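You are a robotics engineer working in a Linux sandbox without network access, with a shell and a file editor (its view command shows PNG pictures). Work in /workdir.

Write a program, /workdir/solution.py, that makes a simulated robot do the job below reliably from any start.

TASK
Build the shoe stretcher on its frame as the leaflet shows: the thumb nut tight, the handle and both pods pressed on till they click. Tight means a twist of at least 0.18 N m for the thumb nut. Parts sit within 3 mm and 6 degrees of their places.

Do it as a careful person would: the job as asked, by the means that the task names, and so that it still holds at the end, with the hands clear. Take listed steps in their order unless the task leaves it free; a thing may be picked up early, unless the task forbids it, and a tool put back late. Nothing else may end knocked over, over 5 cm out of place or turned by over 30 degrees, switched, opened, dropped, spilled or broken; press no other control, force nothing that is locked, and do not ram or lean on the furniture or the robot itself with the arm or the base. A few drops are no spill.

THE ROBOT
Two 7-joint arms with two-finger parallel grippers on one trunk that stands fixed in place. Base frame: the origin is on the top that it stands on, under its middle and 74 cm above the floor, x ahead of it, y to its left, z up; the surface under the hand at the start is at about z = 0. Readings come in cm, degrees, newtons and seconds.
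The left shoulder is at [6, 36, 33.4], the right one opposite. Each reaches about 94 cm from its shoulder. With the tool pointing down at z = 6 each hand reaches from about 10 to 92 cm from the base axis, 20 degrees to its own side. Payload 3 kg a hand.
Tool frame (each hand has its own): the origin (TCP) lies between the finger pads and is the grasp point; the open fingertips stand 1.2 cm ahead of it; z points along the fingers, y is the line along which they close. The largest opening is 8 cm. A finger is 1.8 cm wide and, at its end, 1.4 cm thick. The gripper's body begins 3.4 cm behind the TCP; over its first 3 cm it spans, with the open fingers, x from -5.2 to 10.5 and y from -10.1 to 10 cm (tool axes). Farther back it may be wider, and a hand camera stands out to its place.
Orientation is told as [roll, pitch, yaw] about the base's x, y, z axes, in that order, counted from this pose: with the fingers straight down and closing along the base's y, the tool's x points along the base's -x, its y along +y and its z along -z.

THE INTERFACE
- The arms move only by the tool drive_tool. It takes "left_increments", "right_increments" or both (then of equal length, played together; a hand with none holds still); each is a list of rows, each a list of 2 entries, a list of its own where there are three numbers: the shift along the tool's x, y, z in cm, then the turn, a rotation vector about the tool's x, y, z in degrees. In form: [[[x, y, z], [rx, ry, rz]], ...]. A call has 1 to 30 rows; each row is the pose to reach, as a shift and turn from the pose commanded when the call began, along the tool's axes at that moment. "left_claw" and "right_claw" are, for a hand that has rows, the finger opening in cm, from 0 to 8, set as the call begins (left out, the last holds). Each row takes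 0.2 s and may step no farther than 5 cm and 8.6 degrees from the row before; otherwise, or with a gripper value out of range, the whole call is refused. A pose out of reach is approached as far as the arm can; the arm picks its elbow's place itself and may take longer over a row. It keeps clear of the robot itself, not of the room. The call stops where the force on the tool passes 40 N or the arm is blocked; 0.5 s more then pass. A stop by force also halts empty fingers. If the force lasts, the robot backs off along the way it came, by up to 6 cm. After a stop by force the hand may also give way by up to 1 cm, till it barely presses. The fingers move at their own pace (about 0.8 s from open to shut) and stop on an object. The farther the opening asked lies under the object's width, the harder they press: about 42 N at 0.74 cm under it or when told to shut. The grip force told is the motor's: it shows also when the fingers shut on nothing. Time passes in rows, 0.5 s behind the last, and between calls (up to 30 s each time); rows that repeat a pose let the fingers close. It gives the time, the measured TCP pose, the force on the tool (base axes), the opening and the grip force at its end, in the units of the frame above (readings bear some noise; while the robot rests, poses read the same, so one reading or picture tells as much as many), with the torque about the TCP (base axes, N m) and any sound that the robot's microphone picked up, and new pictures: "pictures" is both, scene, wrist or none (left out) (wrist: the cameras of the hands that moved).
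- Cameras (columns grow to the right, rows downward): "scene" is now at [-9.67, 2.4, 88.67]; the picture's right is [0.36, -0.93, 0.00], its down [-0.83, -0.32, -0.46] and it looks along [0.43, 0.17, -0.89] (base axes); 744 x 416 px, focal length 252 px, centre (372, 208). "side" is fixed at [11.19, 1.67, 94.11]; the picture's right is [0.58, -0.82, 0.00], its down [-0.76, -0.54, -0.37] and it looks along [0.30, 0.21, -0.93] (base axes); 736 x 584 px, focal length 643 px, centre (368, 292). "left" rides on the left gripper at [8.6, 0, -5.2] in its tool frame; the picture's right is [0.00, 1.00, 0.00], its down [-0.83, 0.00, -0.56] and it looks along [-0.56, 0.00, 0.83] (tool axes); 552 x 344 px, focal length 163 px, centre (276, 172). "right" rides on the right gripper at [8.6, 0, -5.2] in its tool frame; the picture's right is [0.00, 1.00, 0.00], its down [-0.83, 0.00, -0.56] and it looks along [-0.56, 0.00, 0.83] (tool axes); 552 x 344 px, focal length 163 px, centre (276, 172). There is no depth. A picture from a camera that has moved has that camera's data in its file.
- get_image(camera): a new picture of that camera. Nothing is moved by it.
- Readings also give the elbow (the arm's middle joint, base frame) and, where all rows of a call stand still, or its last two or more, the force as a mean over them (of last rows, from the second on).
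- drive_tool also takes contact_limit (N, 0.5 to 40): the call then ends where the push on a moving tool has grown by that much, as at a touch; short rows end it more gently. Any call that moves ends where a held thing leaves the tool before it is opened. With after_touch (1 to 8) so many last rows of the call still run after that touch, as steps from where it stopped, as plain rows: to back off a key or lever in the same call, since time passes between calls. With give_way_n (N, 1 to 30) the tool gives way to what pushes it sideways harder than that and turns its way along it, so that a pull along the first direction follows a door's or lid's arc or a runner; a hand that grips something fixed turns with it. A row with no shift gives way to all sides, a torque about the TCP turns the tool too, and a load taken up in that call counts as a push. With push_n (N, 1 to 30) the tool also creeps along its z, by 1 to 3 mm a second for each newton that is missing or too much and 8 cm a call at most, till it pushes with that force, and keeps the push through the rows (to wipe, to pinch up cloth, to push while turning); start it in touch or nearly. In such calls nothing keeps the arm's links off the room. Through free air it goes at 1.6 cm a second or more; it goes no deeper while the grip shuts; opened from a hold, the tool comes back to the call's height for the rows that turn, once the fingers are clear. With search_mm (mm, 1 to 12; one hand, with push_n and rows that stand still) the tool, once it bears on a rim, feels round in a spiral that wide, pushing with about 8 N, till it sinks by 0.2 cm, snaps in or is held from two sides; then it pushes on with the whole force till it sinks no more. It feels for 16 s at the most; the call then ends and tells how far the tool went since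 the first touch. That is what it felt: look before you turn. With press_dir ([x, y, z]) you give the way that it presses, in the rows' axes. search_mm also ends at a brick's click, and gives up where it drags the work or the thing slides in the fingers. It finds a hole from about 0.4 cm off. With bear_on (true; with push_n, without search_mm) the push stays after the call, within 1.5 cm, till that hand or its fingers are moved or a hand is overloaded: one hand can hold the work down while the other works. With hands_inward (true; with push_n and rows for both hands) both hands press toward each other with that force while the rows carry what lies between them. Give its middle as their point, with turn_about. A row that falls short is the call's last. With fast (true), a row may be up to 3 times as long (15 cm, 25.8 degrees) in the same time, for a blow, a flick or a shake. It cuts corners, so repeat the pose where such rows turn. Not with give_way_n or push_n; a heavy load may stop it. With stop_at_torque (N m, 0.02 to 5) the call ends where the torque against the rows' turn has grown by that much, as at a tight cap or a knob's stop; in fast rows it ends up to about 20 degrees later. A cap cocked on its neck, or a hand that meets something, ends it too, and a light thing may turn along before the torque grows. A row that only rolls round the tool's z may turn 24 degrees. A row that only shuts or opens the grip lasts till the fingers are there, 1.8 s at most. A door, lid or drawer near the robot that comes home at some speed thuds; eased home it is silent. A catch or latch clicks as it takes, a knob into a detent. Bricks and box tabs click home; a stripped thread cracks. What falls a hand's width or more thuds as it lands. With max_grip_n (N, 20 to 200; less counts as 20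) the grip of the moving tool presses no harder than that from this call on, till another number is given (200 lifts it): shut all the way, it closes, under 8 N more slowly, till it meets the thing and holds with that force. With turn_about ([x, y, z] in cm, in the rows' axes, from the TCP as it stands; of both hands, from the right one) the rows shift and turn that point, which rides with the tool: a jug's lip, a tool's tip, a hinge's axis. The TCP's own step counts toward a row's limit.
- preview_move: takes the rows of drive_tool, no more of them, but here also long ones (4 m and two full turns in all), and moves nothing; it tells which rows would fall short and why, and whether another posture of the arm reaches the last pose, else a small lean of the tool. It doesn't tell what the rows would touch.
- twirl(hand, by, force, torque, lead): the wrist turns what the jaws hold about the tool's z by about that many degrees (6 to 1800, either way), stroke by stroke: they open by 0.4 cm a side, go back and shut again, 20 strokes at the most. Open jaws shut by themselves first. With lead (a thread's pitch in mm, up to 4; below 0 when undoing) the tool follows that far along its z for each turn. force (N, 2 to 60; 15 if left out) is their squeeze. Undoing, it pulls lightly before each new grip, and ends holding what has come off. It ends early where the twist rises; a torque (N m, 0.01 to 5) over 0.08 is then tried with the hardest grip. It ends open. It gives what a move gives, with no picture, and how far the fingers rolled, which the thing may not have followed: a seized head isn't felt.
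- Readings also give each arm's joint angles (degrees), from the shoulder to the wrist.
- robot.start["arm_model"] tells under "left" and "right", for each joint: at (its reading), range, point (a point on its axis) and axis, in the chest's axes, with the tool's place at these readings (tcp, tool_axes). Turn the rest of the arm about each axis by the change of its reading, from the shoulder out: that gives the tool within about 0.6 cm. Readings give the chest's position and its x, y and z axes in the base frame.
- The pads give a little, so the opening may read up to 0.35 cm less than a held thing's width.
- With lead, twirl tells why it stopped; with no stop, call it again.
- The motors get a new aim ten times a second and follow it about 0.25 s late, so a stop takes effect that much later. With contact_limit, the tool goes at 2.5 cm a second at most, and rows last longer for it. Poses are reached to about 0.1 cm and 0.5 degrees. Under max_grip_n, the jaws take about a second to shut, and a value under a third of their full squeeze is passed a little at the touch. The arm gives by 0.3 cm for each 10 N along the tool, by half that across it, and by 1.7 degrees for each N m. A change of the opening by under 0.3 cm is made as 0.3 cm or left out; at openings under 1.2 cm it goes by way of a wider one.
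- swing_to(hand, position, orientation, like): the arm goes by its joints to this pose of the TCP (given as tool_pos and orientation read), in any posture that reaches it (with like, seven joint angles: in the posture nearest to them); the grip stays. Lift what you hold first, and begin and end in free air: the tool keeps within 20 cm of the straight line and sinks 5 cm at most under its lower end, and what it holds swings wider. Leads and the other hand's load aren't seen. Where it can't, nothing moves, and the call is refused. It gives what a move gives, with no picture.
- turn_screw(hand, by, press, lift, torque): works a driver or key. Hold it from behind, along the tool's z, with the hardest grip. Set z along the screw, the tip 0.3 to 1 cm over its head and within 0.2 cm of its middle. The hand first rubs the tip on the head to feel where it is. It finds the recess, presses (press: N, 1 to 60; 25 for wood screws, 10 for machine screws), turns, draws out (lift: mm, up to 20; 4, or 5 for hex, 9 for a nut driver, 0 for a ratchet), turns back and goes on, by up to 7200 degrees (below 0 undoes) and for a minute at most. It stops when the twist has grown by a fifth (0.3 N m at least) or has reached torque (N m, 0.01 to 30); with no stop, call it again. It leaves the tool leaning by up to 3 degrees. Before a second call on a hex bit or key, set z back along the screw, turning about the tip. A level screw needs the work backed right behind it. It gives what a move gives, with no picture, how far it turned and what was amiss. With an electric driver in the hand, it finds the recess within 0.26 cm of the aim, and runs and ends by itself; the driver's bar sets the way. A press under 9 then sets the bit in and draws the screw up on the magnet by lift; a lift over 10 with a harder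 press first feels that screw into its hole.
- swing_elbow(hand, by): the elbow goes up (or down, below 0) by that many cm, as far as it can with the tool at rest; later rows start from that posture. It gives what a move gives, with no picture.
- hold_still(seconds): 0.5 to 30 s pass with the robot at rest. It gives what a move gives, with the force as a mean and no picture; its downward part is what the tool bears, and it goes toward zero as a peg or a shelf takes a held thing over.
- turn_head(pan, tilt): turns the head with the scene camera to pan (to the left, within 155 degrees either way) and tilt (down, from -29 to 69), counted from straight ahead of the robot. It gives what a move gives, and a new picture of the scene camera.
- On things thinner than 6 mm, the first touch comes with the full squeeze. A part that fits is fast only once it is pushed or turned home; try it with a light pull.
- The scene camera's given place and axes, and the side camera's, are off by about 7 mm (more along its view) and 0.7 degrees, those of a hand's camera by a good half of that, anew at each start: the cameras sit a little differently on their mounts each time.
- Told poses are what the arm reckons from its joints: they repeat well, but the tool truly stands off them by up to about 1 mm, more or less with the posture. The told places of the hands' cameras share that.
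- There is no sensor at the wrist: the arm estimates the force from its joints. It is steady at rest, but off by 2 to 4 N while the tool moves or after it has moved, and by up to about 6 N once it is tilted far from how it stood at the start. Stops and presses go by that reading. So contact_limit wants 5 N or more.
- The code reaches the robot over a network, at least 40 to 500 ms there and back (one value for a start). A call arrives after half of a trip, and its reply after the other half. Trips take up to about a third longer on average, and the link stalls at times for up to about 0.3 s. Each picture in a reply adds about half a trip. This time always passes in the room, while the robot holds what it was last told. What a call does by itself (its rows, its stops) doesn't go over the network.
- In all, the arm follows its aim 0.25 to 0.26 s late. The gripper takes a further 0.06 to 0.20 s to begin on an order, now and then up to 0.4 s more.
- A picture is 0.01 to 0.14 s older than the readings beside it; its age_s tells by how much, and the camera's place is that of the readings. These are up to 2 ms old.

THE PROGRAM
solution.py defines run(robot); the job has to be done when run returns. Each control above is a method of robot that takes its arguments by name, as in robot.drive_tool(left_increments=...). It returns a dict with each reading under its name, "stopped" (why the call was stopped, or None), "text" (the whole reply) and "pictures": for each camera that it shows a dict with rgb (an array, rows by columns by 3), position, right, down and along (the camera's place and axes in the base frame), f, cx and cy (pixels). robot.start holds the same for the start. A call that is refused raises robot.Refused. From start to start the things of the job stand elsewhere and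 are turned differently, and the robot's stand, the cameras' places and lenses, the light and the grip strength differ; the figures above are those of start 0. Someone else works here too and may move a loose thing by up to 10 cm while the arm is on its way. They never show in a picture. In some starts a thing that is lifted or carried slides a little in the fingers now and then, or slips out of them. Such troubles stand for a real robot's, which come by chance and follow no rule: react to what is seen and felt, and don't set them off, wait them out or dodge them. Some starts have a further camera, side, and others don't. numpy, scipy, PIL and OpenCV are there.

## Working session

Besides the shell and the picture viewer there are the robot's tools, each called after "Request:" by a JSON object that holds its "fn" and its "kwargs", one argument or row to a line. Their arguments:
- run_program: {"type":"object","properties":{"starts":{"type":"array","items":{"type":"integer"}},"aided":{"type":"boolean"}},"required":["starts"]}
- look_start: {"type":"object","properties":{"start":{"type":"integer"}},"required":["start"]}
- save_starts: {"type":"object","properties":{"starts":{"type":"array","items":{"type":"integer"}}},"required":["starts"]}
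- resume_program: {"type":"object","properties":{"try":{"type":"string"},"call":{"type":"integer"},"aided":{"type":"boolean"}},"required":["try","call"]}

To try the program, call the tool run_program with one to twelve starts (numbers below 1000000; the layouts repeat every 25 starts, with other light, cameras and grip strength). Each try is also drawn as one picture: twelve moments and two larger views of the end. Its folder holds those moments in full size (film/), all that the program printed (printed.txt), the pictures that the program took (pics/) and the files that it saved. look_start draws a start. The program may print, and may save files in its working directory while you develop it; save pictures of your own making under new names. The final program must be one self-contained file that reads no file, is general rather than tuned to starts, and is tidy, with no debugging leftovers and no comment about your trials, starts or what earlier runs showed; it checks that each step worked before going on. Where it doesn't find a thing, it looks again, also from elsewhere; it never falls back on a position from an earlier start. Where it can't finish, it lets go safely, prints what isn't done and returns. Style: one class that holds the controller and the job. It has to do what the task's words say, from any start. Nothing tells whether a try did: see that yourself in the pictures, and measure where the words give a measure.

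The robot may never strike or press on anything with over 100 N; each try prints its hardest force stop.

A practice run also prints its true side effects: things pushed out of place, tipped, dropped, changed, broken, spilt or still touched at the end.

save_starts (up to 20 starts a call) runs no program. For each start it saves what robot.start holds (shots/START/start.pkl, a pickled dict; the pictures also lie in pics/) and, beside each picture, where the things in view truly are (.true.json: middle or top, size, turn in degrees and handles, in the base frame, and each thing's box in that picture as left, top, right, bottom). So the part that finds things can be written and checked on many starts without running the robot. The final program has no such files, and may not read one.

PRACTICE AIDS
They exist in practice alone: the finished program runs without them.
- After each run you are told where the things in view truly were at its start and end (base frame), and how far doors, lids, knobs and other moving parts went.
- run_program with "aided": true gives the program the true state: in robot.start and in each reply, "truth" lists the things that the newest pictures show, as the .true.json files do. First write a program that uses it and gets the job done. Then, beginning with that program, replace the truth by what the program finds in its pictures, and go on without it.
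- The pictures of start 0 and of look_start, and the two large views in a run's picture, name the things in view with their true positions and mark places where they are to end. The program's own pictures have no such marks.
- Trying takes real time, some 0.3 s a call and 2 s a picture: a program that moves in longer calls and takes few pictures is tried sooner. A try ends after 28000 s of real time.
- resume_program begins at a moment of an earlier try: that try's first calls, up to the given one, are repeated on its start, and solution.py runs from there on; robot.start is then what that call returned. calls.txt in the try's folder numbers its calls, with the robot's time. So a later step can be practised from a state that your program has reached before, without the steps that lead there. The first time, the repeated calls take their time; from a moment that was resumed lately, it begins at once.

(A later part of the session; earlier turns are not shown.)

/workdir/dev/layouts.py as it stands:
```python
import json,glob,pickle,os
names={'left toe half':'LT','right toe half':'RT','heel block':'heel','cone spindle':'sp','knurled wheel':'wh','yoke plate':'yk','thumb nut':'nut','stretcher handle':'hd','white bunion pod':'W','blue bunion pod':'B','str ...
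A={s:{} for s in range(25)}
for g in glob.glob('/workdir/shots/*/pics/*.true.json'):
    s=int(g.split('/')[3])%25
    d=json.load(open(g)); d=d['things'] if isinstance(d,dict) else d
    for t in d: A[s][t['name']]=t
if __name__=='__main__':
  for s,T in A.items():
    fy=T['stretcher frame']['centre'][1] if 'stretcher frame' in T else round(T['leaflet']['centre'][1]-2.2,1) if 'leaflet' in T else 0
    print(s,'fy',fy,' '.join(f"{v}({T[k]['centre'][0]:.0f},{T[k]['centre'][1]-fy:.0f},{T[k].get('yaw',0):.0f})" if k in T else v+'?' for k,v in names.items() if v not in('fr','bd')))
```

```bash
cd /workdir && cat src/f_plan.py src/g_see.py
```

```text
# ---------------------------------------------------------------- keeping clear

CELL = 0.25
SPOTS = np.mgrid[-15:95:CELL, -70:115:CELL].transpose(1, 2, 0)
MAST = (1.6, 0.8)
SHOULDERS = ((6, 36), (6, -36))
HOME = (-20, 0, 135, 0, 65, -45)

HAND = np.concatenate([skin(faces(rings)[0], 0.9)[0] for rings in (
    box(-2.2, 2.2, -10.2, 10.2, -4.4, -3.4), box(-3.2, 3.2, -10.2, 10.2, -10, -4.4), box(-5.2, -3.2, -1.6, 1.6, -9, -4.4),
    box(3.2, 7.2, -1.6, 1.6, -9, -5), box(7.2, 10.5, -1.6, 1.6, -8, -4.2), lathe([(4.6, -20), (4.6, -10)]))]
    + [np.linspace((x, -y, z), (x, y, z), 17) for x, y, z in
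       ((-2.2, 10.2, -3.4), (2.2, 10.2, -3.4), (-3.2, 10.2, -4.4), (3.2, 10.2, -4.4), (-5.2, 1.6, -4.4), (10.5, 1.6, -4.2))])
FINGERS = np.concatenate([np.r_[skin(faces(rings)[0], 0.35)[0], rings[0]] for rings in fingers(0)])
FINGER_SIDES = np.outer(np.repeat([-0.5, 0.5], len(FINGERS) // 2), (0, 1, 0))


def cells(points):
    index = np.clip(np.round((points[..., :2] - SPOTS[0, 0]) / CELL).astype(int), 0, np.subtract(SPOTS.shape[:2], 1))
    return index[..., 0], index[..., 1]


def terrain(world):
    """A map of heights: the things, the leaflet behind the frame, the work places on both sides and the robot."""
    along, across = carry(inv(world["frame"]), np.insert(SPOTS, 2, 0, axis=2))[..., :2].transpose(2, 0, 1)
    leaflets = (np.abs(along + 2.2) < 21.5) | (along > 31) | (along < -44)
    heights = np.clip(1.4 * (across - 18.3), 0, 27) * leaflets
    heights = np.maximum(heights, np.select([along < -56, along < -45, along > 29.5], [7, 1.5, 2.4], 0)).astype(np.float32)
    heights[norm(SPOTS - MAST, axis=2) < 5] = 100
    for name, T in world.items():
        points = carry(T, SHAPES[name].cloud)
        np.maximum.at(heights, cells(points), np.float32(points[:, 2]))
    ground = Record(heights=heights, grown={}, for_arm=cv2.dilate(heights, disc(6)))
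    for shoulder in SHOULDERS:
        heights[norm(SPOTS - shoulder, axis=2) < 7.5] = 42
    return ground


def disc(radius):
    reach = int(radius / CELL)
    return np.uint8(np.hypot(*np.mgrid[-reach:reach + 1, -reach:reach + 1]) <= reach + 0.3)


def headroom(ground, tools, points, aside):
    """For each tool pose, how high points that ride with it stay over all that lies within aside of them."""
    if aside not in ground.grown:
        ground.grown[aside] = cv2.dilate(ground.heights, disc(aside))
    points = carry(tools, points)
    return (points[..., 2] - ground.grown[aside][cells(points)]).min(1)


def cramp(arm, ground, tools, grip, opening, allowance=0):
    """A cost for how tightly the hand fits at each tool pose; infinite where it doesn't."""
    cost = np.full(len(tools), np.inf)
    wrist = norm(tools[:, :2, 3] - 25 * tools[:, :2, 2] - arm.base, axis=1)
    rows = np.flatnonzero((tools[:, 2, 2] < -0.15) & (np.abs(tools[:, 2, 1]) < 0.52) & (wrist > 24) & (wrist < 79))
    tips = np.concatenate([FINGERS + width * FINGER_SIDES for width in (grip.width, opening)])
    for price, finger_gap, hand_gap in ((6, 0, 0.25), (3, 0.25, 0.5), (1, 0.25, 1), (0, 0.5, 1.5)):
        rows = rows[headroom(ground, tools[rows], HAND, hand_gap) > 0.15 + hand_gap / 2]
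        rows = rows[headroom(ground, tools[rows], tips, finger_gap * (not allowance)) > 0.04 - allowance]
        cost[rows] = price + 8 * np.abs(tools[rows, 2, 1]) + np.maximum(0, np.abs(wrist[rows] - 52) - 22) / 2
    return cost


def leeway(arm, ground, joints):
    """For rows of joint angles, about how many cm the arm is from its limits, from itself and from the room."""
    column, limb = arm_balls(arm, joints)
    own = norm(column[:, :, None] - limb[:, None], axis=3) - COLUMN_RADII[:, None] - LIMB_RADII
    room = limb[:, :8, 2] - LIMB_RADII[:8] - ground.for_arm[cells(limb[:, :8])]
    limits = np.minimum(joints - arm.low, arm.high - joints) / 4 - 0.4
    return np.minimum.reduce([own.min((1, 2)), room.min(1), limits.min(1)])


def follow(arm, ground, joints, path):
    """For each posture, the least leeway while the tool follows a path (below zero where it can't) and the last angles."""
    least, joints = np.full(len(joints), 3.0), joints.copy()
    for tool in path:
        rows = np.flatnonzero(least > -1)
        if not len(rows):
            break
        joints[rows], there = inverse(arm, tool, joints[rows], 4)
        least[rows] = np.where(there, np.minimum(least[rows], leeway(arm, ground, joints[rows])), -9)
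    return least, joints


def ways(ground, A, B, opening, load=np.zeros((0, 3))):
    """Paths from over A to over B that stay as low as the hand and its load allow, the plainest first."""
    yaw = (heading(B @ pose(yaw=90)) - heading(A @ pose(yaw=90)) + 180) % 360 - 180
    tilt = step_of(inv(A) @ pose(yaw=-yaw) @ B)[3:]
    shift = B[:3, 3] - A[:3, 3]
    points = np.r_[HAND, FINGERS + opening * FINGER_SIDES, load]
    for turn_at, turn in product((None, 0.5, 1, 0), [yaw] + [yaw - np.copysign(360, yaw)] * int(abs(yaw) > 30)):
        corners = np.array([(0, 0), (1, 1)] if turn_at is None else [(0, 0), (turn_at, 0), (turn_at, 1), (1, 1)], float)
        steps = (np.diff(corners, axis=0) * (norm(shift) / 3, (abs(turn) + norm(tilt)) / 8)).max(1)
        marks = np.r_[0, np.cumsum(steps + 1e-6)]
        at = np.linspace(0, marks[-1], 2 * int(np.ceil(marks[-1])) + 1)
        moved, turned = (np.interp(at, marks, share)[:, None] for share in corners.T)
        path = np.tile(A, (len(at), 1, 1))
        path[:, :3, :3] = (Rotation.from_euler("z", turned * turn, degrees=True).as_matrix() @ A[:3, :3]
                           @ Rotation.from_rotvec(turned * tilt, degrees=True).as_matrix())
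        path[:, :3, 3] += moved * shift
        needed = path[:, 2, 3] + np.maximum(0, 0.9 - headroom(ground, path, points, 1.25))
        gaps = np.abs(np.subtract.outer(np.arange(len(at)), np.arange(len(at))))
        path[:, 2, 3] = (needed - 1.2 * np.maximum(gaps - 2, 0)).max(1)
        if path[:, 2, 3].max() < max(A[2, 3], B[2, 3], 25) + 1:
            yield list(path[::2])


def through(*poses):
    """Rows along straight lines through poses, the first left out."""
    return [row for A, B in zip(poses, poses[1:]) for row in line(A, B, 4.5, 8.4)]


def backed(tool, distance=4.5):
    return tool @ pose((0, 0, -distance))


def way_out(arm, ground, tool):
    """Rows from a tool pose up into free air, away from the shoulder where that is near."""
    outward = np.r_[tool[:2, 3] - arm.base, 0]
    top = shifted(at_height(tool, max(tool[2, 3], 25)), unit(outward) * max(0, 38 - norm(outward)))
    return through(tool, *next(ways(ground, tool, top, 8), []), top)


def swings(arm, ground, joints, goal, ahead, hint):
    """Postures to swing through in free air, the last of them a good one for going down to a goal and on from there."""
    def clear(before, after):
        sweep = np.linspace(before, after, 16)
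        return headroom(ground, forward(arm, sweep)[0], HAND, 1.25).min() > 5 and leeway(arm, ground, sweep).min() > -0.5

    arrivals = np.r_[postures(arm, goal), hint]
    coming, tops = follow(arm, ground, arrivals, [goal, *way_out(arm, ground, goal)])
    least = np.minimum(coming, follow(arm, ground, arrivals, ahead)[0]).clip(max=1.5)
    order = np.argsort(norm(tops - joints, axis=1) / 300 - least)
    for via, k in product(([], [(np.sign(arm.base[1]) * 15, *HOME)]), order[least[order] > 0]):
        stops = [joints, *via, tops[k]]
        if all(map(clear, stops, stops[1:])):
            yield np.array(stops[1:])


# ---------------------------------------------------------------- choosing a move

STAGING_COST = 4


def choices(arm, name, world, ends, mounting):
    """Pairs of tool poses that take a part and put it down in one of the poses ends, the best first."""
    item = PARTS[name]
    ground = terrain({other: T for other, T in world.items() if other != name})
    found = []
    for grip in item.grips:
        if grip.firm or not mounting:
            takes, puts = world[name] @ item.alike @ grip.tool, ends @ grip.tool
            take_costs = cramp(arm, ground, takes, grip, grip.opening)
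            if np.isfinite(take_costs).any():
                put_costs = cramp(arm, ground, puts, grip, grip.width + 0.8, grip.proud * mounting)
                turns = np.degrees(np.arccos(np.clip((np.einsum("aij,bij->ab", takes[:, :3, :3], puts[:, :3, :3]) - 1) / 2, -1, 1)))
                costs = grip.cost + take_costs[:, None] + put_costs + turns / 90
                found += [Record(cost=costs[i, j], arm=arm, grip=grip, take=takes[i], put=puts[j], end=ends[j], mounting=mounting)
                          for i, j in np.argwhere(np.isfinite(costs))]
    return ground, sorted(found, key=lambda move: move.cost)


def first_move(arm, name, world, ends, run_in, mounting):
    """The best move that the arm can make in one go, with its path; run_in leads to the end pose."""
    ground, moves = choices(arm, name, world, ends, mounting)
    known, best, tried = {}, None, 0

    def usable(tool):
        key = tool.round(2).tobytes()
        if key not in known:
            joints = postures(arm, tool)
            least = follow(arm, ground, joints, [tool, backed(tool), *way_out(arm, ground, backed(tool))])[0]
            known[key] = joints[least > 0.2], least[least > 0.2]
        return known[key]

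    for move in moves:
        if len(known) > 70 or tried > 14 or (best and move.cost > best.cost - 0.5):
            break
        if len(usable(move.take)[0]) and len(usable(move.put)[0]):
            tried += 1
            before, after = shifted(move.put, -run_in), backed(move.put)
            for way in ways(ground, move.take, before, move.grip.width, carry(inv(move.grip.tool), SHAPES[name].hull)):
                move.path = through(move.take, *way, before, move.put, after) + way_out(arm, ground, after)
                joints, least = usable(move.take)
                least = np.minimum(least, follow(arm, ground, joints, move.path)[0])
                if least.max() > 0.2:
                    move.cost += 2 * max(0, 1.2 - least.max())
                    move.postures = joints[least > 0.2]
                    best = move if not best or move.cost < best.cost else best
                    break
    return best


def seat_of(name, world):
    return world["frame"] @ PARTS[name].seat


def cheapest(moves, good_enough):
    """The best of some moves, or the first that is good enough; they are worked out only as far as needed."""
    best = None
    for move in filter(None, moves):
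        best = move if not best or move.cost < best.cost else best
        if best.cost < good_enough:
            break
    return best


def mounting_move(arms, name, world):
    item = PARTS[name]
    ends = raised(seat_of(name, world), item.drop) @ item.alike
    run_in = world["frame"][:3, :3] @ item.way * (item.run_in - item.drop)
    return cheapest((first_move(arm, name, world, ends, run_in, True) for arm in arms), 2.5)


def roomy_spots(arm, name, world):
    """Places on the table to put a part down, the roomiest near by first."""
    heights = terrain({other: T for other, T in world.items() if other != name}).heights
    heights[np.abs(SPOTS[..., 1] - world["frame"][1, 3]) > 34] += 1
    low, high = (cv2.distanceTransform(np.uint8(heights < top), cv2.DIST_L2, 5) * CELL for top in (0.1, 4.5))
    merit = (np.minimum(low - SHAPES[name].radius, 5) + np.minimum(high, 14) / 2 - norm(SPOTS - world[name][:2, 3], axis=2) / 12
             - np.maximum(np.abs(norm(SPOTS - arm.base, axis=2) - 50) - 18, 0) / 2 - np.maximum(18 - SPOTS[..., 0], 0))
    for _ in range(3):
        spot = SPOTS.reshape(-1, 2)[merit.argmax()]
        yield np.r_[spot, 0]
        merit[norm(SPOTS - spot, axis=2) < 12] = -99


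def staging_move(arm, arms, name, world, later):
    """A move to a roomy place from which the part can be mounted in the later world; its cost counts both."""
    stance = shifted(PARTS[name].stances[-1], -SHAPES[name].centre * (1, 1, 0))
    for spot in roomy_spots(arm, name, world):
        ends = np.array([pose(spot, yaw=yaw) @ stance for yaw in range(0, 360, 20)])
        while len(ends) and (move := first_move(arm, name, world, ends, np.array([0, 0, -2.0]), False)):
            if then := mounting_move(arms, name, {**later, name: move.end}):
                move.cost += then.cost + STAGING_COST
                return move
            ends = ends[[apart(end, move.end)[1] > 50 for end in ends]]
    return None


def next_move(arms, name, world):
    """Mounts a part, or first puts it somewhere better."""
    def moves():
        yield mounting_move(arms, name, world)
        yield from (staging_move(arm, arms, name, world, world) for arm in arms)

    return cheapest(moves(), STAGING_COST + 3)


def early_move(arms, name, world):
    """A move that gets a part out of a place that the parts before it would wall in, if it lies in one."""
    later = {**world, **{other: seat_of(other, world) for other in ORDER[:ORDER.index(name)]}}
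    late = next_move(arms, name, later)
    if late and late.cost < 2.5 * STAGING_COST:
        return None
    early = cheapest((staging_move(arm, arms, name, world, later) for arm in arms), 2.5 * STAGING_COST)
    return early if early and (not late or early.cost < late.cost - 2) else None

# ---------------------------------------------------------------- telling where the parts are

FOUND = 1.7


def covers_of(world, name, point):
    """The triangles of the other things near a point."""
    return np.concatenate([NOTHING] + [carry(T, SHAPES[other].triangles) for other, T in world.items() if other != name
                                       and norm(carry(T, SHAPES[other].centre) - point) < SHAPES[other].radius + 14])


def best_views(views, point, count=4):
    ranked = sorted(views, key=lambda view: -worth(view, point))[:count]
    return [view for view in ranked if worth(view, point) > 0] or ranked[:1]


def merit(shape, T, views, covers):
    """How well the pictures show a thing at a pose: over FOUND where it is there, 3 at the very most."""
    return support(shape, T, views, covers) + np.sum(likeness(shape, T[None], views))


def levelled(T, before, after):
    """T turned by the least angle that takes one direction of the base frame to another."""
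    axis = np.cross(before, after)
    turned = nudge(np.r_[0, 0, 0, unit(axis) * np.degrees(np.arctan2(norm(axis), before @ after))]) @ T
    turned[:3, 3] = T[:3, 3]
    return turned


def stance_near(name, T):
    """The way of standing or lying that is like T, or None."""
    for stance, turned in product(PARTS[name].stances, T @ PARTS[name].alike):
        up = turned[:3, :3] @ stance[2, :3]
        if up[2] > np.cos(np.radians(11)) and abs(turned[2, 3] - stance[2, 3]) < 0.4:
            return at_height(levelled(turned, up, np.array([0, 0, 1.0])), stance[2, 3])
    return None


def sighting(name, candidates, views, world):
    """The best fit from candidate poses, and its merit. The winner is also tried turned round, as it may look alike."""
    shape = SHAPES[name]

    def fitted(T):
        centre = carry(T, shape.centre)
        near, covers = best_views(views, centre), covers_of(world, name, centre)
        standing = stance_near(name, T) if name in PARTS else T
        spread = (1, 1, 0.5, 15, 15, 20) if standing is None else (1, 1, 0.03, 0.5, 0.5, 20)
        T = refine(shape, T if standing is None else standing, near, covers, spread, (0.5, 0.3, 0.2, 0.15))
        return merit(shape, T, near, covers), T

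    best = max(map(fitted, candidates), key=lambda fit: fit[0])
    centre = carry(best[1], shape.centre)
    turns = [pose(centre, yaw=yaw) @ pose(-centre) @ best[1] for yaw in LOOKALIKE_TURNS.get(name, ())]
    return max([best, *map(fitted, turns)], key=lambda fit: fit[0])


LOOKALIKE_TURNS = {"frame": (180,), "heel": (90, 180, 270), "yoke": (60, 120, 180, 240, 300), "handle": (180,),
                   "white pod": range(60, 360, 60), "blue pod": range(60, 360, 60)}


def nearest_seat(name, T, frame):
    """The seat of a part; a round part keeps the spin that it has at T."""
    seats = frame @ PARTS[name].seat @ PARTS[name].alike
    seat = min(seats, key=lambda seat: apart(seat, T)[1])
    return seat if len(seats) == 1 else shifted(levelled(T, T[:3, 0], seat[:3, 0]), seat[:3, 3] - T[:3, 3])


def lag(name, T, seat, way):
    """How far the hindmost point of a part at T still is from its seat."""
    hull = SHAPES[name].hull
    return ((carry(seat, hull) - carry(T, hull)) @ way).max()


def assembly_seen(world, mounted, view):
    """The pose of the frame in one picture, told by the frame and all that is mounted on it."""
    things = [(SHAPES[name], world[name], covers_of(world, name, carry(world[name], SHAPES[name].centre)))
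              for name in ("frame", *mounted)]
    return correction(things, [view], (0.1, 0.1, 0.1, 0.2, 0.2, 0.2), (0.25, 0.15, 0.15), view.tool) @ world["frame"]


def held_seen(name, T, world, view):
    """The pose of a held part that may have slid or tipped since it was at T, and its support."""
    shape, covers = SHAPES[name], covers_of(world, name, T[:3, 3])
    starts = [view.tool @ pose((0, 0, slide), pitch=tip) @ inv(view.tool) @ T for slide, tip in ((0, 0), (0.4, 0), (0, -7), (0, 7))]
    fits = [refine(shape, start, [view], covers, (0.3, 0.1, 0.3, 2, 5, 2), (0.5, 0.3, 0.2, 0.15, 0.15), view.tool) for start in starts]
    scores = [support(shape, fit, [view], covers) - 0.02 * bool(k) for k, fit in enumerate(fits)]
    return fits[np.argmax(scores)], max(scores)
```

```bash
cd /workdir && cat src/h_job.py; cat dev/tail.py; cat mk.sh
```

```text
# ---------------------------------------------------------------- the robot at work

UP = np.array([0, 0, 1.0])
SURVEY = ((-16, -2, 19, 0), (2, -2, 14, 0), (24, -2, 19, 0), (29, -1, 19, -90), (3, -1, 14, -90), (-15, -1, 19, -90),
          (-14, -4, 19, -179), (0, 1, 14, -179), (22, -1, 19, -179))
PARKED = {"left": tool_pose((26, 70, 36)), "right": tool_pose((38, -52, 36))}
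PROBES = ((0, 0), (0, 0), (0.17, 0), (-0.17, 0), (0, 0.17), (0, -0.17))


class Fitter:
    """Drives the left arm through the job. A step that goes wrong raises RuntimeError and is tried afresh."""

    def __init__(self, robot):
        self.robot, self.state = robot, robot.start
        self.arms = [arm_of(robot.start, hand) for hand in ("left", "right")]
        self.world = {}
        self.mounted = []
        self.held = None
        self.misses = dict.fromkeys(PARTS, 0)
        self.rng = np.random.default_rng(0)

    # ------------------------------------------------------------ moving

    def reading(self, key):
        return self.state[f"{self.arm.hand}_{key}"]

    @property
    def tool(self):
        return tool_pose(self.reading("tool_pos"), *self.reading("orientation"))

    @property
    def joints(self):
        return np.array([self.reading("joint angles")], float)

    @property
    def opening(self):
        return self.reading("opening")

    def drive(self, path, opening=None, **options):
        """Plays poses as rows and tells whether all of them were played."""
        if opening is not None:
            options[f"{self.arm.hand}_claw"] = float(np.clip(opening, 0, 8))
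        for first in range(0, len(path), 20):
            rows = [step_of(inv(self.tool) @ T).reshape(2, 3).tolist() for T in path[first:first + 20]]
            self.state = self.robot.drive_tool(**{f"{self.arm.hand}_increments": rows}, **options)
            if self.held and (self.opening < 0.3 or "left the tool" in (self.state["stopped"] or "")):
                name = self.held.name
                self.world[name], self.held = self.tool @ self.held.pose, None
                raise RuntimeError(f"the {name} slipped out of the fingers")
            if self.state["stopped"] or any("out of reach" in key for key in self.state):
                return False
        return True

    def move(self, *goals, **options):
        return self.drive(through(self.tool, *goals), **options)

    def ease(self, goal, force=8):
        """Moves gently and stops at a touch."""
        return self.drive(line(self.tool, goal, 0.4, 2), contact_limit=force)

    def set_fingers(self, opening):
        self.drive([self.tool], opening)

    def ground(self):
        return terrain({name: T for name, T in self.world.items() if not (self.held and name == self.held.name)})

    def travel(self, goal, ahead=(), opening=None, hint=np.zeros((0, 7))):
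        """Goes to a pose clear of everything, in a posture from which the poses ahead can be followed."""
        ground = self.ground()
        load = carry(self.held.pose, SHAPES[self.held.name].hull) if self.held else np.zeros((0, 3))
        for _ in range(3):
            now = leeway(self.arm, ground, self.joints)[0]
            for way in ways(ground, self.tool, goal, max(self.opening, opening or 0), load):
                least, joints = follow(self.arm, ground, self.joints, through(self.tool, *way, goal))
                if least[0] > min(0, now - 0.2) and follow(self.arm, ground, joints, ahead)[0] > 0:
                    if way[0][2, 3] > self.tool[2, 3] + 0.3:
                        self.move(way[0])
                    if self.move(*way[1:], goal, opening=opening):
                        return
                    break
            if self.held:
                break
            if self.change_posture(ground, goal, ahead, hint) and self.move(*way_out(self.arm, ground, goal)[::-1], goal, opening=opening):
                return
        raise RuntimeError("no way to a pose was found")

    def change_posture(self, ground, goal, ahead, hint):
        """Swings the empty hand, high over the table, into a posture that suits a goal and the poses ahead."""
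        self.drive(way_out(self.arm, ground, self.tool))
        for stops in swings(self.arm, ground, self.joints[0], goal, ahead, hint):
            try:
                for joints, tool in zip(stops, forward(self.arm, stops)[0]):
                    angles = Rotation.from_matrix((tool @ DOWN)[:3, :3]).as_euler("xyz", degrees=True)
                    self.state = self.robot.swing_to(hand=self.arm.hand, position=tool[:3, 3].tolist(),
                                                     orientation=angles.tolist(), like=joints.tolist())
                return True
            except self.robot.Refused:
                if apart(self.tool, way_out(self.arm, ground, self.tool)[-1])[0] > 1:
                    break
        return False

    def use(self, arm):
        """Parks the arm in use, if it is another."""
        if arm is not self.arm:
            self.travel(PARKED[self.arm.hand])
            self.arm = arm

    # ------------------------------------------------------------ looking

    def look(self):
        picture = self.robot.get_image(camera=self.arm.hand)["pictures"][self.arm.hand]
        return make_view(picture, camera_pose(picture) @ inv(self.arm.told_mount), self.opening, self.arm.mount)

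    def search(self, name, views, area, hints=(), loose=0):
        """Looks for a thing in an area of the pictures and notes it if it is there."""
        stances = PARTS[name].stances if name in PARTS else np.array(UPRIGHT)
        score, T = sighting(name, [*hints, *guesses(SHAPES[name], stances, views, area, loose, self.rng)], views, self.world)
        if score > FOUND:
            self.world[name] = T
        return score > FOUND

    def survey(self):
        """Finds the frame, sets the camera right by it and finds the parts round it."""
        left, right = self.arms
        self.arm = right
        self.move(at_height(self.tool, 36), PARKED["right"])
        self.arm = left
        for y in (22, 45, 0):
            self.move(tool_pose((36, y, 32)))
            if self.search("frame", [self.look()], ((15, y - 42), (55, y + 42))):
                break
        else:
            raise RuntimeError("the frame was not found")
        x, y = self.world["frame"][:2, 3]
        views = []
        for dy, dx, z, yaw in SURVEY:
            self.move(tool_pose((x + dx, y + dy, z), yaw=max(yaw, np.degrees(np.arctan2(y + dy - 36, x + dx - 6)) - 200)))
            views.append(self.look())
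        _, self.world["frame"], left.mount = calibrate(self.world["frame"], views, left.mount)
        views += self.calibrate_right()
        area = ((x - 29, y - 27), (x + 29, y + 38))
        for name in ("left half", "right half", "heel", "spindle", "wheel", "nut", "yoke", "handle", "white pod", "blue pod"):
            hints = {"handle": [at_height(self.world["spindle"] @ pose((-13.75, 0, 0)), 2.58)] if "spindle" in self.world else [],
                     "yoke": [at_height(self.world["wheel"] @ pose(yaw=yaw) @ pose((6.4, 0, 0)), 1.75) for yaw in (0, 180)]
                     if "wheel" in self.world else []}
            any(self.search(name, views, area, hints.get(name, ())) for _ in range(3))
        for holder, name in (("rest", "spindle"), ("board", "yoke")):
            if name in self.world:
                self.world[holder] = at_height(self.world[name], 0)

    def calibrate_right(self):
        """Sets the right hand's camera right and gives its pictures. That arm stays unused if it can't see the frame well."""
        frame, right, views = self.world["frame"], self.arms.pop(), []
        if norm(frame[:2, 3] - right.base) < 75:
            self.use(right)
            for yaw in (-90, 0, 90, 170):
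                with suppress(RuntimeError):
                    self.travel(tool_pose((*frame[:2, 3] - (0, 3), 15), yaw=yaw))
                    views.append(self.look())
        if len(views) > 2:
            fit, _, right.mount = calibrate(frame, views, right.mount)
            if fit > 0.55:
                self.arms.append(right)
                return views
        return []

    def find(self, name):
        """Looks for a part round the place where it was last."""
        for centre in (self.world.pop(name)[:2, 3],) if name in self.world else ():
            views = []
            for yaw in (0, -90, -170):
                try:
                    self.travel(tool_pose((*centre, 17), yaw=yaw) @ pose((2, 0, 0)))
                except RuntimeError:
                    continue
                views.append(self.look())
                if len(views) > 1 and self.search(name, views, (centre - 13, centre + 13)):
                    return
        raise RuntimeError(f"the {name} was not found")

    # ------------------------------------------------------------ handling

    def pick(self, name, move):
        hover = backed(move.take)
        self.use(move.arm)
        self.travel(hover, through(hover, move.take) + move.path, move.grip.opening, move.postures)
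        score, seen = sighting(name, [self.world[name]], [self.look()], self.world)
        if score < FOUND:
            self.find(name)
            raise RuntimeError(f"the {name} was not where it had been seen")
        self.world[name] = seen
        take = min(seen @ PARTS[name].alike @ move.grip.tool, key=lambda T: apart(T, move.take)[1])
        shift, turn = apart(take, move.take)
        if shift > 0.6 or turn > 12:
            raise RuntimeError(f"the {name} was not where it had been seen")
        self.move(backed(take, 3))
        self.ease(take, 10)
        if apart(self.tool, take)[0] > 0.35:
            self.move(hover)
            raise RuntimeError(f"the fingers did not get round the {name}")
        self.set_fingers(0)
        if abs(self.opening - move.grip.width) > 0.7 or self.opening < 0.3:
            self.set_fingers(move.grip.opening)
            self.move(hover)
            raise RuntimeError(f"the {name} did not come between the fingers")
        self.held = Record(name=name, grip=move.grip, origin=take @ inv(move.grip.tool), pose=inv(move.grip.tool))

    def let_go(self, gap=0.7):
        name = self.held.name
        self.world[name], self.held = self.tool @ self.held.pose, None
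        self.set_fingers(self.opening + gap)
        self.drive(line(self.tool, backed(self.tool), 1.2, 2))

    def put_down(self, end):
        name = self.held.name
        self.travel(raised(end @ inv(self.held.pose), 2), [end @ inv(self.held.pose)])
        self.measure()
        put = end @ inv(self.held.pose)
        self.move(raised(put, 1))
        self.ease(raised(put, -0.05))
        self.let_go(1.2)
        self.world[name] = end

    def measure(self):
        """Takes the held part and the frame from one picture: the tool pose that seats the part, and the part's lag."""
        name, view = self.held.name, self.look()
        T, self.held.support = held_seen(name, view.tool @ self.held.pose, self.world, view)
        self.held.pose, self.world[name] = inv(view.tool) @ T, T
        frame = assembly_seen(self.world, self.mounted, view)
        seat = nearest_seat(name, T, frame)
        return seat @ inv(self.held.pose), lag(name, T, seat, frame[:3, :3] @ PARTS[name].way)

    def aim(self, way, gap):
        """Brings the held part in line with its seat, that far before it; gives the tool pose that seats it."""
        for _ in range(4):
            put, _ = self.measure()
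            if apart(self.held.pose, inv(self.held.grip.tool))[1] > 20:
                raise RuntimeError(f"the {self.held.name} has turned in the fingers")
            goal = shifted(put, -way * gap)
            shift, turn = apart(self.tool, goal)
            self.move(goal)
            if shift < 0.12 and turn < 1:
                break
        return put

    def aim_toe(self, put):
        """Turns a toe half about its long pin till it stands over the short one."""
        name = self.held.name
        self.measure()
        seat, T = seat_of(name, self.world), self.world[name]
        pin = carry(T, (-4.44, np.sign(SHAPES[name].centre[1]) * 1.17, 0))
        turn = pose(pin, yaw=heading(inv(T) @ seat)) @ pose(-pin)
        goal = turn @ self.tool
        self.move(goal)
        return at_height(goal, put[2, 3])

    def advance(self, put, way, gap):
        """Goes on till the part should be that far before its seat, and tells whether it came along."""
        self.ease(shifted(put, -way * gap))
        return self.measure()[1] < gap + 0.33

    def seat(self, name, move):
        """Brings the held part onto its seat, as far as it goes under a light push."""
        item, axes = PARTS[name], self.world["frame"][:3, :3]
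        way = axes @ item.way
        before = shifted(move.put, -way * (item.run_in - item.drop))
        self.travel(before, through(before, move.put))
        for _ in range(4):
            put = self.aim(way, item.run_in)
            probe = np.insert(PROBES[self.misses[name] % len(PROBES)], np.abs(item.way).argmax(), 0)
            put = shifted(put, axes @ probe)
            self.move(shifted(put, -way * item.run_in))
            if self.advance(put, way, item.gates[0] - ENTRY[name]):
                break
            self.misses[name] += 1
            self.move(shifted(self.tool, -way * (GATE_GAP + 0.5)))
        else:
            raise RuntimeError(f"the {name} would not go on")
        if len(item.gates) > 1:
            self.ease(shifted(put, -way * max(item.gates[1] + GATE_GAP, item.drop)))
            put = self.aim_toe(put)
        if not item.drop and name not in ("nut", "handle", *SOCKETS):
            self.advance(put, way, 0)
        return put, way

    def tighten(self):
        for _ in range(8):
            self.state = self.robot.twirl(hand=self.arm.hand, by=720, force=20, torque=0.3, lead=1.0)
            if "torque asked" in self.state["text"]:
                return
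            seat = seat_of("nut", self.world)
            self.move(tool_pose((*seat[:2, 3], self.tool[2, 3]), yaw=heading(self.tool @ DOWN)))
        raise RuntimeError("the nut did not come tight")

    def push(self, direction, force):
        self.drive([self.tool] * 15, push_n=force, press_dir=(direction @ self.tool[:3, :3]).tolist())

    def mount_part(self, name, move):
        put, way = self.seat(name, move)
        if name == "nut":
            self.held = None
            self.tighten()
            self.drive(line(self.tool, raised(self.tool, 4.5), 1.2, 2))
        elif name == "handle":
            self.ease(put)
            self.push(way, 30)
            self.measure()
            self.let_go()
        elif name in SOCKETS:
            self.let_go()
            self.check(name)
            top = carry(seat_of(name, self.world), (-1.14, 0, 0))
            press = tool_pose(top + 1.2 * UP, yaw=-90)
            self.travel(raised(press, 2.5), [press], 0.0)
            self.look()
            self.ease(press)
            self.push(-UP, 30)
            self.move(raised(press, 4.5))
        else:
            self.let_go()
        self.check(name)
        self.mounted.append(name)

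    def check(self, name):
        item, view = PARTS[name], self.look()
        frame = assembly_seen(self.world, self.mounted, view)
        seat, way = nearest_seat(name, self.world[name], frame), frame[:3, :3] @ item.way
        covers = covers_of(self.world, name, seat[:3, 3])
        fits = [refine(SHAPES[name], shifted(seat, -way * gap), [view], covers, (0.2, 0.2, 0.3, 2, 2, 2), (0.3, 0.2, 0.15))
                for gap in np.arange(0, item.run_in, 0.5)]
        scores = [support(SHAPES[name], T, [view], covers) for T in fits]
        self.world[name] = nearest_seat(name, self.world[name], self.world["frame"])
        return np.array(scores), step_of(inv(seat) @ fits[np.argmax(scores)])

    def handle(self, name, move):
        self.pick(name, move)
        try:
            self.mount_part(name, move) if move.mounting else self.put_down(move.end)
        except RuntimeError:
            if self.held:
                self.put_down(self.held.origin)
            else:
                self.find(name)
            raise

    def work(self):
        self.survey()
        for name in ORDER:
            if name in ("heel", "nut", *SOCKETS) and name in self.world:
                for _ in range(3):
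                    move = early_move(self.arms, name, self.world)
                    try:
                        move and self.handle(name, move)
                        break
                    except RuntimeError as trouble:
                        print(trouble)
        for name in ORDER:
            for _ in range(7):
                try:
                    if name not in self.world:
                        self.find(name)
                    move = next_move(self.arms, name, self.world)
                    if not move:
                        raise RuntimeError(f"no way to take the {name}")
                    self.handle(name, move)
                    if move.mounting:
                        break
                except RuntimeError as trouble:
                    print(trouble)
            else:
                print("Not done:", name)
                if name in ("left half", "right half", "spindle"):
                    return


ENTRY = {"left half": 0.55, "right half": 0.55, "spindle": 1.1, "heel": 0.6, "yoke": 0.55, "nut": 0.15, "wheel": 0.7, "handle": 0.6,
         "white pod": 0.45, "blue pod": 0.45}


def run(robot):
    Fitter(robot).work()


# ======================= development tail (never in the final file)
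import pickle as _pk, time as _tm, traceback as _tb, builtins as _bi
np.set_printoptions(precision=2, suppress=True, linewidth=220)
_TN = {'left toe half':'left half','right toe half':'right half','heel block':'heel','cone spindle':'spindle','knurled wheel':'wheel','yoke plate':'yoke','thumb nut':'nut','stretcher handle':'handle','white bunion pod':'white pod','blue bunion pod':'blue pod','stretcher frame':'frame','spindle rest':'rest','fittings board':'board'}
_D = Record(n=0, clock=0, truth={}, f=None, looks=[], me=None)
def _log(*a):
    if _D.f is None: _D.f = open('log.txt', 'w')
    _bi.print('%3d %5.0f' % (_D.n, _D.clock), *a, file=_D.f, flush=True)
def print(*a):
    _log('!!', *a); _bi.print(_D.n, *a)
def _ori(T): return ','.join('%d' % round(x) for x in Rotation.from_matrix((T @ DOWN)[:3, :3]).as_euler('xyz', degrees=True))
def _tr(name):
    t = _D.truth.get(name)
    return '' if not t else 'TRUE@%d %s' % (t[0], ' '.join(str(v) for k, v in t[1].items() if k in ('centre', 'yaw', 'tilt')))
class _Robot:
    def __init__(s, r): s.r = r; s.start = r.start; s.Refused = r.Refused
    def __getattr__(s, k):
        def f(**kw):
            _D.n += 1
            try: l = getattr(s.r, k)(**kw)
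            except s.Refused as e: _log(k, 'REFUSED', str(e)[:200]); raise
            T = l.get('truth') or []
            for t in (T['things'] if isinstance(T, dict) else T):
                if t['name'] in _TN: _D.truth[_TN[t['name']]] = (_D.n, t)
            if 'left_tool_pos' in l:
                _D.clock = l['clock']
                extra = {a: str(v)[:150] for a, v in l.items() if not (a.startswith(('left_', 'right_', 'chest', 'head', 'stopped in')) or a in ('text', 'pictures', 'truth', 'clock', 'stopped', 'stops so far') or 'joints allow' in a)}
                o = {a: (len(v) if 'incr' in a else np.round(v, 1).tolist() if not isinstance(v, str) else v) for a, v in kw.items() if a not in ('hand', 'position', 'orientation')}
                _log('  .', k[:5], ' '.join('%s=%s' % (a.replace('left_', '')[:4], v) for a, v in o.items()), '>', l['left_tool_pos'], l['left_orientation'], 'F', l['left_ft_force'], 'o', l['left_opening'], 'q', ' '.join('%d' % x for x in l['left_joint angles']), 'STOP ' + l['stopped'][:70] if l['stopped'] else '', extra or '')
            return l
        return f
def _wrap(name, after):
    own = hasattr(Fitter, name)
    old = getattr(Fitter, name) if own else globals()[name]
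    def new(*a, **k):
        t = _tm.process_time(); r = old(*a, **k); after(r, _tm.process_time() - t, *a, **k); return r
    setattr(Fitter, name, new) if own else globals().__setitem__(name, new)
def _mv(r, t, chain, name, *a): _log('PLAN', name, r and '%s c%.1f take %s %s put %s %s w%.1f n%d' % ('mount' if r.mounting else 'stage', r.cost, r.take[:3, 3], _ori(r.take), r.put[:3, 3], _ori(r.put), r.grip.width, len(r.path)), '%.1fs' % t)
_wrap('next_move', _mv); _wrap('early_move', _mv)
_wrap('sighting', lambda r, t, name, c, v, w: _log('SEE', name, '%.2f' % r[0], carry(r[1], SHAPES[name].centre), 'hd %.0f up %s' % (heading(r[1]), r[1][2, :3]), len(v), _tr(name)))
_wrap('look', lambda r, t, me: _D.looks.append(dict(n=_D.n, tool=r.tool, opening=me.opening, mount=me.mount, world=dict(me.world), held=me.held and dict(vars(me.held)), truth={k: v[1] for k, v in _D.truth.items() if v[0] == _D.n})))
if hasattr(Fitter, 'measure'):
    _wrap('measure', lambda r, t, me, *a: me.held and _log('MEAS', me.held.name, 's%.2f' % me.held.support, 'slid', step_of(me.held.pose @ me.held.grip.tool), 'lag %.2f' % r[1], 'togo', r[0][:3, 3] - me.tool[:3, 3], step_of(inv(me.tool) @ r[0])[3:], 'c', carry(me.world[me.held.name], SHAPES[me.held.name].centre), _tr(me.held.name), '%.1fs' % t))
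_wrap('check', lambda r, t, me, name, *a: _log('CHECK', name, *r, _tr(name)))
_run = run
def run(robot):
    try: (_main if '_main' in globals() else _run)(_Robot(robot))
    except Exception: _log(_tb.format_exc()); _bi.print(_tb.format_exc()[-120:])
    finally:
        _log('END cpu %.0f' % _tm.process_time()); _pk.dump(_D.looks, open('looks.pkl', 'wb'))
#!/bin/bash
# mk.sh [dev [extra]] : builds solution.py
cd /workdir; cat src/[a-y]_*.py > solution.py
[ -n "$1" ] && cat dev/tail.py $2 >> solution.py
python -m py_compile solution.py && wc -l solution.py
```

```bash
cd /workdir && cat dev/ed.py dev/lib.py dev/mock.py dev/mockall.sh | head -190; ls runs | tail -5; python dev/layouts.py | head -40
```

```text
def sub(path, a, b, new):
    path='/workdir/'+path; s=open(path).read(); i=s.index(a); j=s.index(b,i) if b else len(s); open(path,'w').write(s[:i]+new+s[j:])
def rep(path,a,b):
    path='/workdir/'+path; s=open(path).read(); assert a in s,a; open(path,'w').write(s.replace(a,b))
import sys,pickle,glob,time,json
import numpy as np,cv2
sys.path.insert(0,'/workdir/dev')
for _f in sorted(glob.glob('/workdir/src/[a-y]_*.py')):
    exec(compile(open(_f).read(),_f,'exec'),globals())
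np.set_printoptions(precision=2,suppress=True,linewidth=200)
TN={'left toe half':'left half','right toe half':'right half','heel block':'heel','cone spindle':'spindle','knurled wheel':'wheel','yoke plate':'yoke','thumb nut':'nut','stretcher handle':'handle','white bunion pod':'white pod','blue bunion pod':'blue pod','stretcher frame':'frame'}
def true_pose(n,t):
    c,y=t['centre'],t['yaw']
    if n=='frame': return pose((c[0],c[1],0),yaw=y)
    if 'half' in n: return pose(c,yaw=y)@pose((0,-1.9 if n[0]=='l' else 1.9,-2.2))
    if n=='heel': return pose(c,yaw=y)@pose((-.07,0,-2.2))
    if n=='yoke': return pose(c,yaw=y)
    if n=='nut': return pose(c,pitch=90)
    return pose(c,yaw=y+180)
def truths(V):
    out={}
    for p,d,T in V:
        for t in (T['things'] if isinstance(T,dict) else T):
            if t['name'] in TN: out[TN[t['name']]]=true_pose(TN[t['name']],t)
    return out
def grid(ims,n):
    h=max(i.shape[0] for i in ims); w=max(i.shape[1] for i in ims)
    ims=[cv2.copyMakeBorder(i,0,h-i.shape[0],0,w-i.shape[1],cv2.BORDER_CONSTANT) for i in ims]
    while len(ims)%n: ims.append(ims[0]*0)
    return np.vstack([np.hstack(ims[i:i+n]) for i in range(0,len(ims),n)])
def load_survey(f):
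    V,start,scene=pickle.load(open(f,'rb'))
    tools=[tool_pose(d['left_tool_pos'],*d['left_orientation']) for p,d,t in V]
    mount=inv(tools[0])@camera_pose(V[0][0])
    return [make_view(p,T,d['left_opening'],mount) for (p,d,t),T in zip(V,tools)],mount,truths(V)
def crop(view,items,size=220,covers=None,pad=8):
    ms=[match(SHAPES[n],T,view,NOTHING if covers is None else covers,.3) for n,T in items]; uv=ms[0].pixels
    if len(uv)<3: return np.zeros((size,size,3),np.uint8)
    lo=np.maximum(uv.min(0).astype(int)-pad,0); hi=uv.max(0).astype(int)+pad
    im=view.image[lo[1]:hi[1],lo[0]:hi[0],::-1]; k=size/max(im.shape[:2]); im=cv2.resize(np.clip(im*max(1,110/im.mean()),0,255).astype(np.uint8),None,fx=k,fy=k,interpolation=cv2.INTER_CUBIC)
    for m in ms:
        for p,w,o in zip(m.pixels,m.sure,m.offset): cv2.circle(im,tuple(np.round(((p-lo+.5)*k-.5)*8).astype(int)),7,(0,255,0) if w>.4 and abs(o)<1 else (255,0,255),-1,cv2.LINE_AA,3)
    return np.ascontiguousarray(im[::-1,::-1])
def load_run(d):
    """All looks of a run: records with picture, tool, opening, mount, world, held, truth."""
    L=pickle.load(open(d+'/looks.pkl','rb')); fs=sorted(glob.glob(d+'/pics/*_left.png'),key=lambda f:int(f.split('/')[-1].split('_')[0]))[1:]
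    out=[]
    for l,f in zip(L,fs):
        p=json.load(open(f[:-3]+'json')); p['rgb']=cv2.imread(f)[...,::-1]; out.append(Record(pic=p,file=f,**l))
    return out
def view_of(l,mount=None): return make_view(l.pic,l.tool,l.opening,l.mount if mount is None else mount)
def surveys():
    for f in sorted(glob.glob('/workdir/runs/019*/survey.pkl')):
        v,m,t=load_survey(f); yield f.split('/')[3],v,m,t
    for d in sorted(glob.glob('/workdir/runs/020*')):
        L=load_run(d)[:10]; t={}
        for l in L: t.update({n:true_pose(n,x) for n,x in l.truth.items() if n in TN.values()})
        yield d.split('/')[3],[view_of(l) for l in L],L[0].mount,t
"""Kinematic dry run of the job on true layouts, without vision."""
exec(open('/workdir/dev/t_plan.py').read().split("if __name__")[0])
class Robot:
    class Refused(Exception): pass
    def __init__(s): s.q={h:np.array([S[h+'_joint angles']]) for h in ('left','right')}; s.arm=dict(zip(s.q,arms)); s.o={h:8 for h in s.q}; s.w=0; s.n=0; s.swings=0; s.start=S; s.short=0
    def read(s,**k):
        for h in s.q:
            T=forward(s.arm[h],s.q[h])[0][0]
            k.update({h+'_tool_pos':T[:3,3],h+'_orientation':Rotation.from_matrix((T@DOWN)[:3,:3]).as_euler('xyz',degrees=True),h+'_joint angles':s.q[h][0],h+'_opening':s.o[h],h+'_ft_force':[0,0,0]})
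        return {'stopped':None,'text':'torque asked',**k}
    def drive_tool(s,**k):
        h='left' if 'left_increments' in k else 'right'
        s.n+=1; T=forward(s.arm[h],s.q[h])[0][0]; last=np.zeros(6)
        if h+'_claw' in k: s.o[h]=max(k[h+'_claw'],s.w); s.w=0
        for r in k[h+'_increments']:
            d,a=apart(nudge(last),nudge(np.ravel(r))); last=np.ravel(r); assert d<=5 and a<=8.6,(d,a)
            q,ok=inverse(s.arm[h],T@nudge(last),s.q[h],12)
            if not ok[0]: s.short+=1; return s.read(**{'out of reach':1})
            s.q[h]=q
        return s.read()
    def swing_to(s,hand,like,**k): s.q[hand]=np.array([like]); s.swings+=1; return s.read()
    def twirl(s,hand,**k): s.o[hand]+=.8; return s.read()
class Dry(Fitter):
    def look(s): return None
    def survey(s):
        s.world=dict(s.true); s.arm=s.arms[1]; s.move(PARKED['right']); s.arm=s.arms[0]; s.move(tool_pose((36,22,30)))
        if norm(s.world['frame'][:2,3]-s.arms[1].base)>75: s.arms.pop()
    def find(s,name): s.world[name]=s.true[name]
    def pick(s,name,move): s.robot.width=move.grip.width; s.notes.append((name[:2] if move.arm.hand=='left' else name[:2].upper())+('' if move.mounting else '*')+'%.0f'%move.cost); s.hovering=True; Fitter.pick(s,name,move)
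    def set_fingers(s,o):
        if o==0 and getattr(s,'hovering',0): s.robot.w=s.robot.width; s.hovering=False
        Fitter.set_fingers(s,o)
    def measure(s):
        n=s.held.name; T=s.world[n]=s.tool@s.held.pose; seat=nearest_seat(n,T,s.world['frame'])
        return seat@inv(s.held.pose),lag(n,T,seat,s.world['frame'][:3,:3]@PARTS[n].way)
    def check(s,n): s.world[n]=nearest_seat(n,s.world[n],s.world['frame'])
def sighting(name,c,v,w): return 2.5,c[0]
import builtins
for k in eval(sys.argv[1]):
    r=Robot(); me=Dry(r); me.true=layout(k); me.notes=[]; t=time.time()
    def print(*a):
        m=' '.join(map(str,a)); me.notes.append('!'+m[:26]+'!')
        if 'no way to take' in m or me.notes.count(me.notes[-1])>2: raise KeyError
    try: me.work()
    except KeyError: pass
    builtins.print(k,' '.join(me.notes)[:400],'| calls',r.n,'swings',r.swings,'short',r.short,'%.0fs'%(time.time()-t),flush=True)
cd /workdir; export OMP_NUM_THREADS=1
timeout 570 python dev/mock.py "${1:-range(0,25)}[0::2]" > /tmp/m1.txt 2>&1 &
timeout 570 python dev/mock.py "${1:-range(0,25)}[1::2]" > /tmp/m2.txt 2>&1; wait; cat /tmp/m1.txt /tmp/m2.txt | sort -n | cut -c1-260
020_start18
020_start21
020_start6
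023_start19
023_start3
0 fy 14.8 LT(48,-15,-60) RT(25,-20,-121) heel(49,27,-63) sp(26,12,77) wh(49,17,92) yk(49,11,-88) nut(42,-2,-20) hd(29,25,77) W(42,18,-110) B(35,17,176)
1 fy 14.8 LT(46,-11,-88) RT(24,-12,-97) heel(39,29,-154) sp(28,11,88) wh(50,21,148) yk(50,14,-89) nut(47,1,96) hd(28,25,88) W(30,-5,-5) B(37,-22,134)
2 fy 9.8 LT(45,-20,-79) RT(22,-18,-98) heel(48,30,6) sp(24,10,87) wh(45,20,97) yk(46,14,-83) nut(29,-8,-125) hd(25,24,87) W(28,11,-11) B(31,-18,84)
3 fy 9.8 LT(52,-14,-90) RT(24,-14,-85) heel(40,28,172) sp(28,15,88) wh(47,19,94) yk(48,13,-86) nut(11,8,-21) hd(29,29,88) W(16,1,-41) B(40,-20,-120)
4 fy 9.8 LT(49,-19,-109) RT(19,-11,-88) heel(46,31,-85) sp(19,9,78) wh(45,18,91) yk(45,12,-89) nut(31,20,9) hd(22,22,78) W(27,-10,-89) B(30,-3,149)
5 fy 9.8 LT(49,-17,-88) RT(16,-8,-119) heel(43,32,-8) sp(28,10,89) wh(45,18,85) yk(45,12,-94) nut(45,25,178) hd(29,23,89) W(50,4,58) B(36,22,5)
6 fy 29.8 LT(46,-19,-88) RT(27,-19,-75) heel(48,26,108) sp(22,7,113) wh(45,18,90) yk(45,12,-90) nut(36,20,-173) hd(17,19,113) W(35,30,-65) B(39,-15,-28)
7 fy 19.8 LT(50,-21,-91) RT(23,-14,-117) heel(28,31,-106) sp(24,9,112) wh(45,13,92) yk(45,7,-88) nut(49,25,173) hd(18,21,112) W(47,19,-102) B(22,-4,-62)
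8 fy 9.8 LT(50,-18,-88) RT(28,-19,-121) heel(34,22,-42) sp(18,7,73) wh(48,19,94) yk(49,12,-86) nut(42,22,-110) hd(22,20,73) W(43,26,123) B(42,-15,-86)
9 fy 9.8 LT(44,-18,-75) RT(26,-21,-111) heel(10,1,-41) sp(27,10,82) wh(47,19,97) yk(48,13,-83) nut(47,-7,127) hd(28,24,82) W(13,-9,-123) B(50,26,9)
10 fy 9.8 LT(49,-20,-80) RT(25,-11,-123) heel(50,28,-163) sp(20,11,72) wh(50,17,87) yk(49,11,-93) nut(38,20,-173) hd(25,24,72) W(32,16,111) B(43,13,123)
11 fy 9.8 LT(48,-17,-105) RT(19,-12,-53) heel(32,31,-164) sp(23,8,79) wh(49,22,85) yk(48,15,-95) nut(37,19,85) hd(26,22,79) W(29,-10,-165) B(43,-5,150)
12 fy 9.8 LT(44,-16,-88) RT(23,-11,-117) heel(35,25,-174) sp(20,7,76) wh(47,19,95) yk(48,12,-85) nut(31,18,-150) hd(23,21,76) W(32,-17,-106) B(38,19,7)
13 fy 9.8 LT(43,-15,-90) RT(20,-14,-100) heel(35,19,-138) sp(17,5,66) wh(44,23,101) yk(45,17,-79) nut(42,31,-81) hd(23,18,66) W(54,26,7) B(62,28,-135)
14 fy 14.8 LT(48,-19,-77) RT(18,-12,-78) heel(53,29,-37) sp(25,5,89) wh(49,19,79) yk(48,13,-101) nut(46,-6,-88) hd(26,19,89) W(32,0,-134) B(12,-1,-59)
15 fy 9.8 LT(48,-20,-90) RT(22,-17,-89) heel(34,26,-118) sp(22,4,98) wh(48,19,90) yk(48,12,-90) nut(30,-7,-25) hd(20,18,98) W(52,6,149) B(38,17,154)
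16 fy -35.2 LT(49,34,-115) RT(20,44,-70) heel(39,75,16) sp(23,63,108) wh(49,73,84) yk(49,66,-89) nut(34,38,-153) hd(19,76,108) W(42,66,-117) B(50,80,-91)
17 fy 9.8 LT(50,-14,-104) RT(26,-8,-97) heel(39,24,124) sp(27,12,99) wh(49,18,93) yk(50,11,-87) nut(54,33,42) hd(25,26,99) W(41,17,137) B(31,-0,120)
18 fy 9.8 LT(50,-12,-101) RT(27,-11,-64) heel(52,30,-166) sp(28,11,98) wh(50,20,90) yk(50,14,-90) nut(42,24,-71) hd(26,24,98) W(17,0,-8) B(34,20,93)
19 fy 9.8 LT(43,-21,-91) RT(27,-16,-73) heel(32,18,144) sp(20,8,79) wh(49,18,91) yk(49,12,-89) nut(41,16,148) hd(23,22,79) W(30,1,34) B(30,26,112)
20 fy -25.2 LT(50,40,-96) RT(15,46,-82) heel(38,78,73) sp(22,64,96) wh(49,73,92) yk(49,67,-88) nut(35,34,-17) hd(21,78,96) W(21,86,-31) B(49,80,-52)
21 fy 9.8 LT(49,-21,-78) RT(28,-18,-72) heel(30,30,-100) sp(26,6,90) wh(44,22,100) yk(45,16,-80) nut(49,-5,165) hd(26,20,90) W(20,-7,-22) B(37,22,-54)
22 fy 9.8 LT(49,-20,-105) RT(24,-16,-86) heel(47,28,0) sp(27,12,98) wh(48,18,91) yk(48,12,-89) nut(21,-4,-39) hd(25,26,98) W(33,-22,-37) B(42,8,116)
23 fy 14.8 LT(52,-15,-88) RT(29,-14,-84) heel(36,26,44) sp(23,6,104) wh(46,19,92) yk(46,13,-88) nut(33,35,44) hd(20,19,104) W(30,15,-79) B(38,-19,110)
24 fy -15.2 LT(52,41,-90) RT(30,36,-90) heel(10,81,64) sp(21,60,96) wh(47,73,98) yk(48,66,-82) nut(38,81,145) hd(19,73,96) W(27,70,-3) B(44,31,30)
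```

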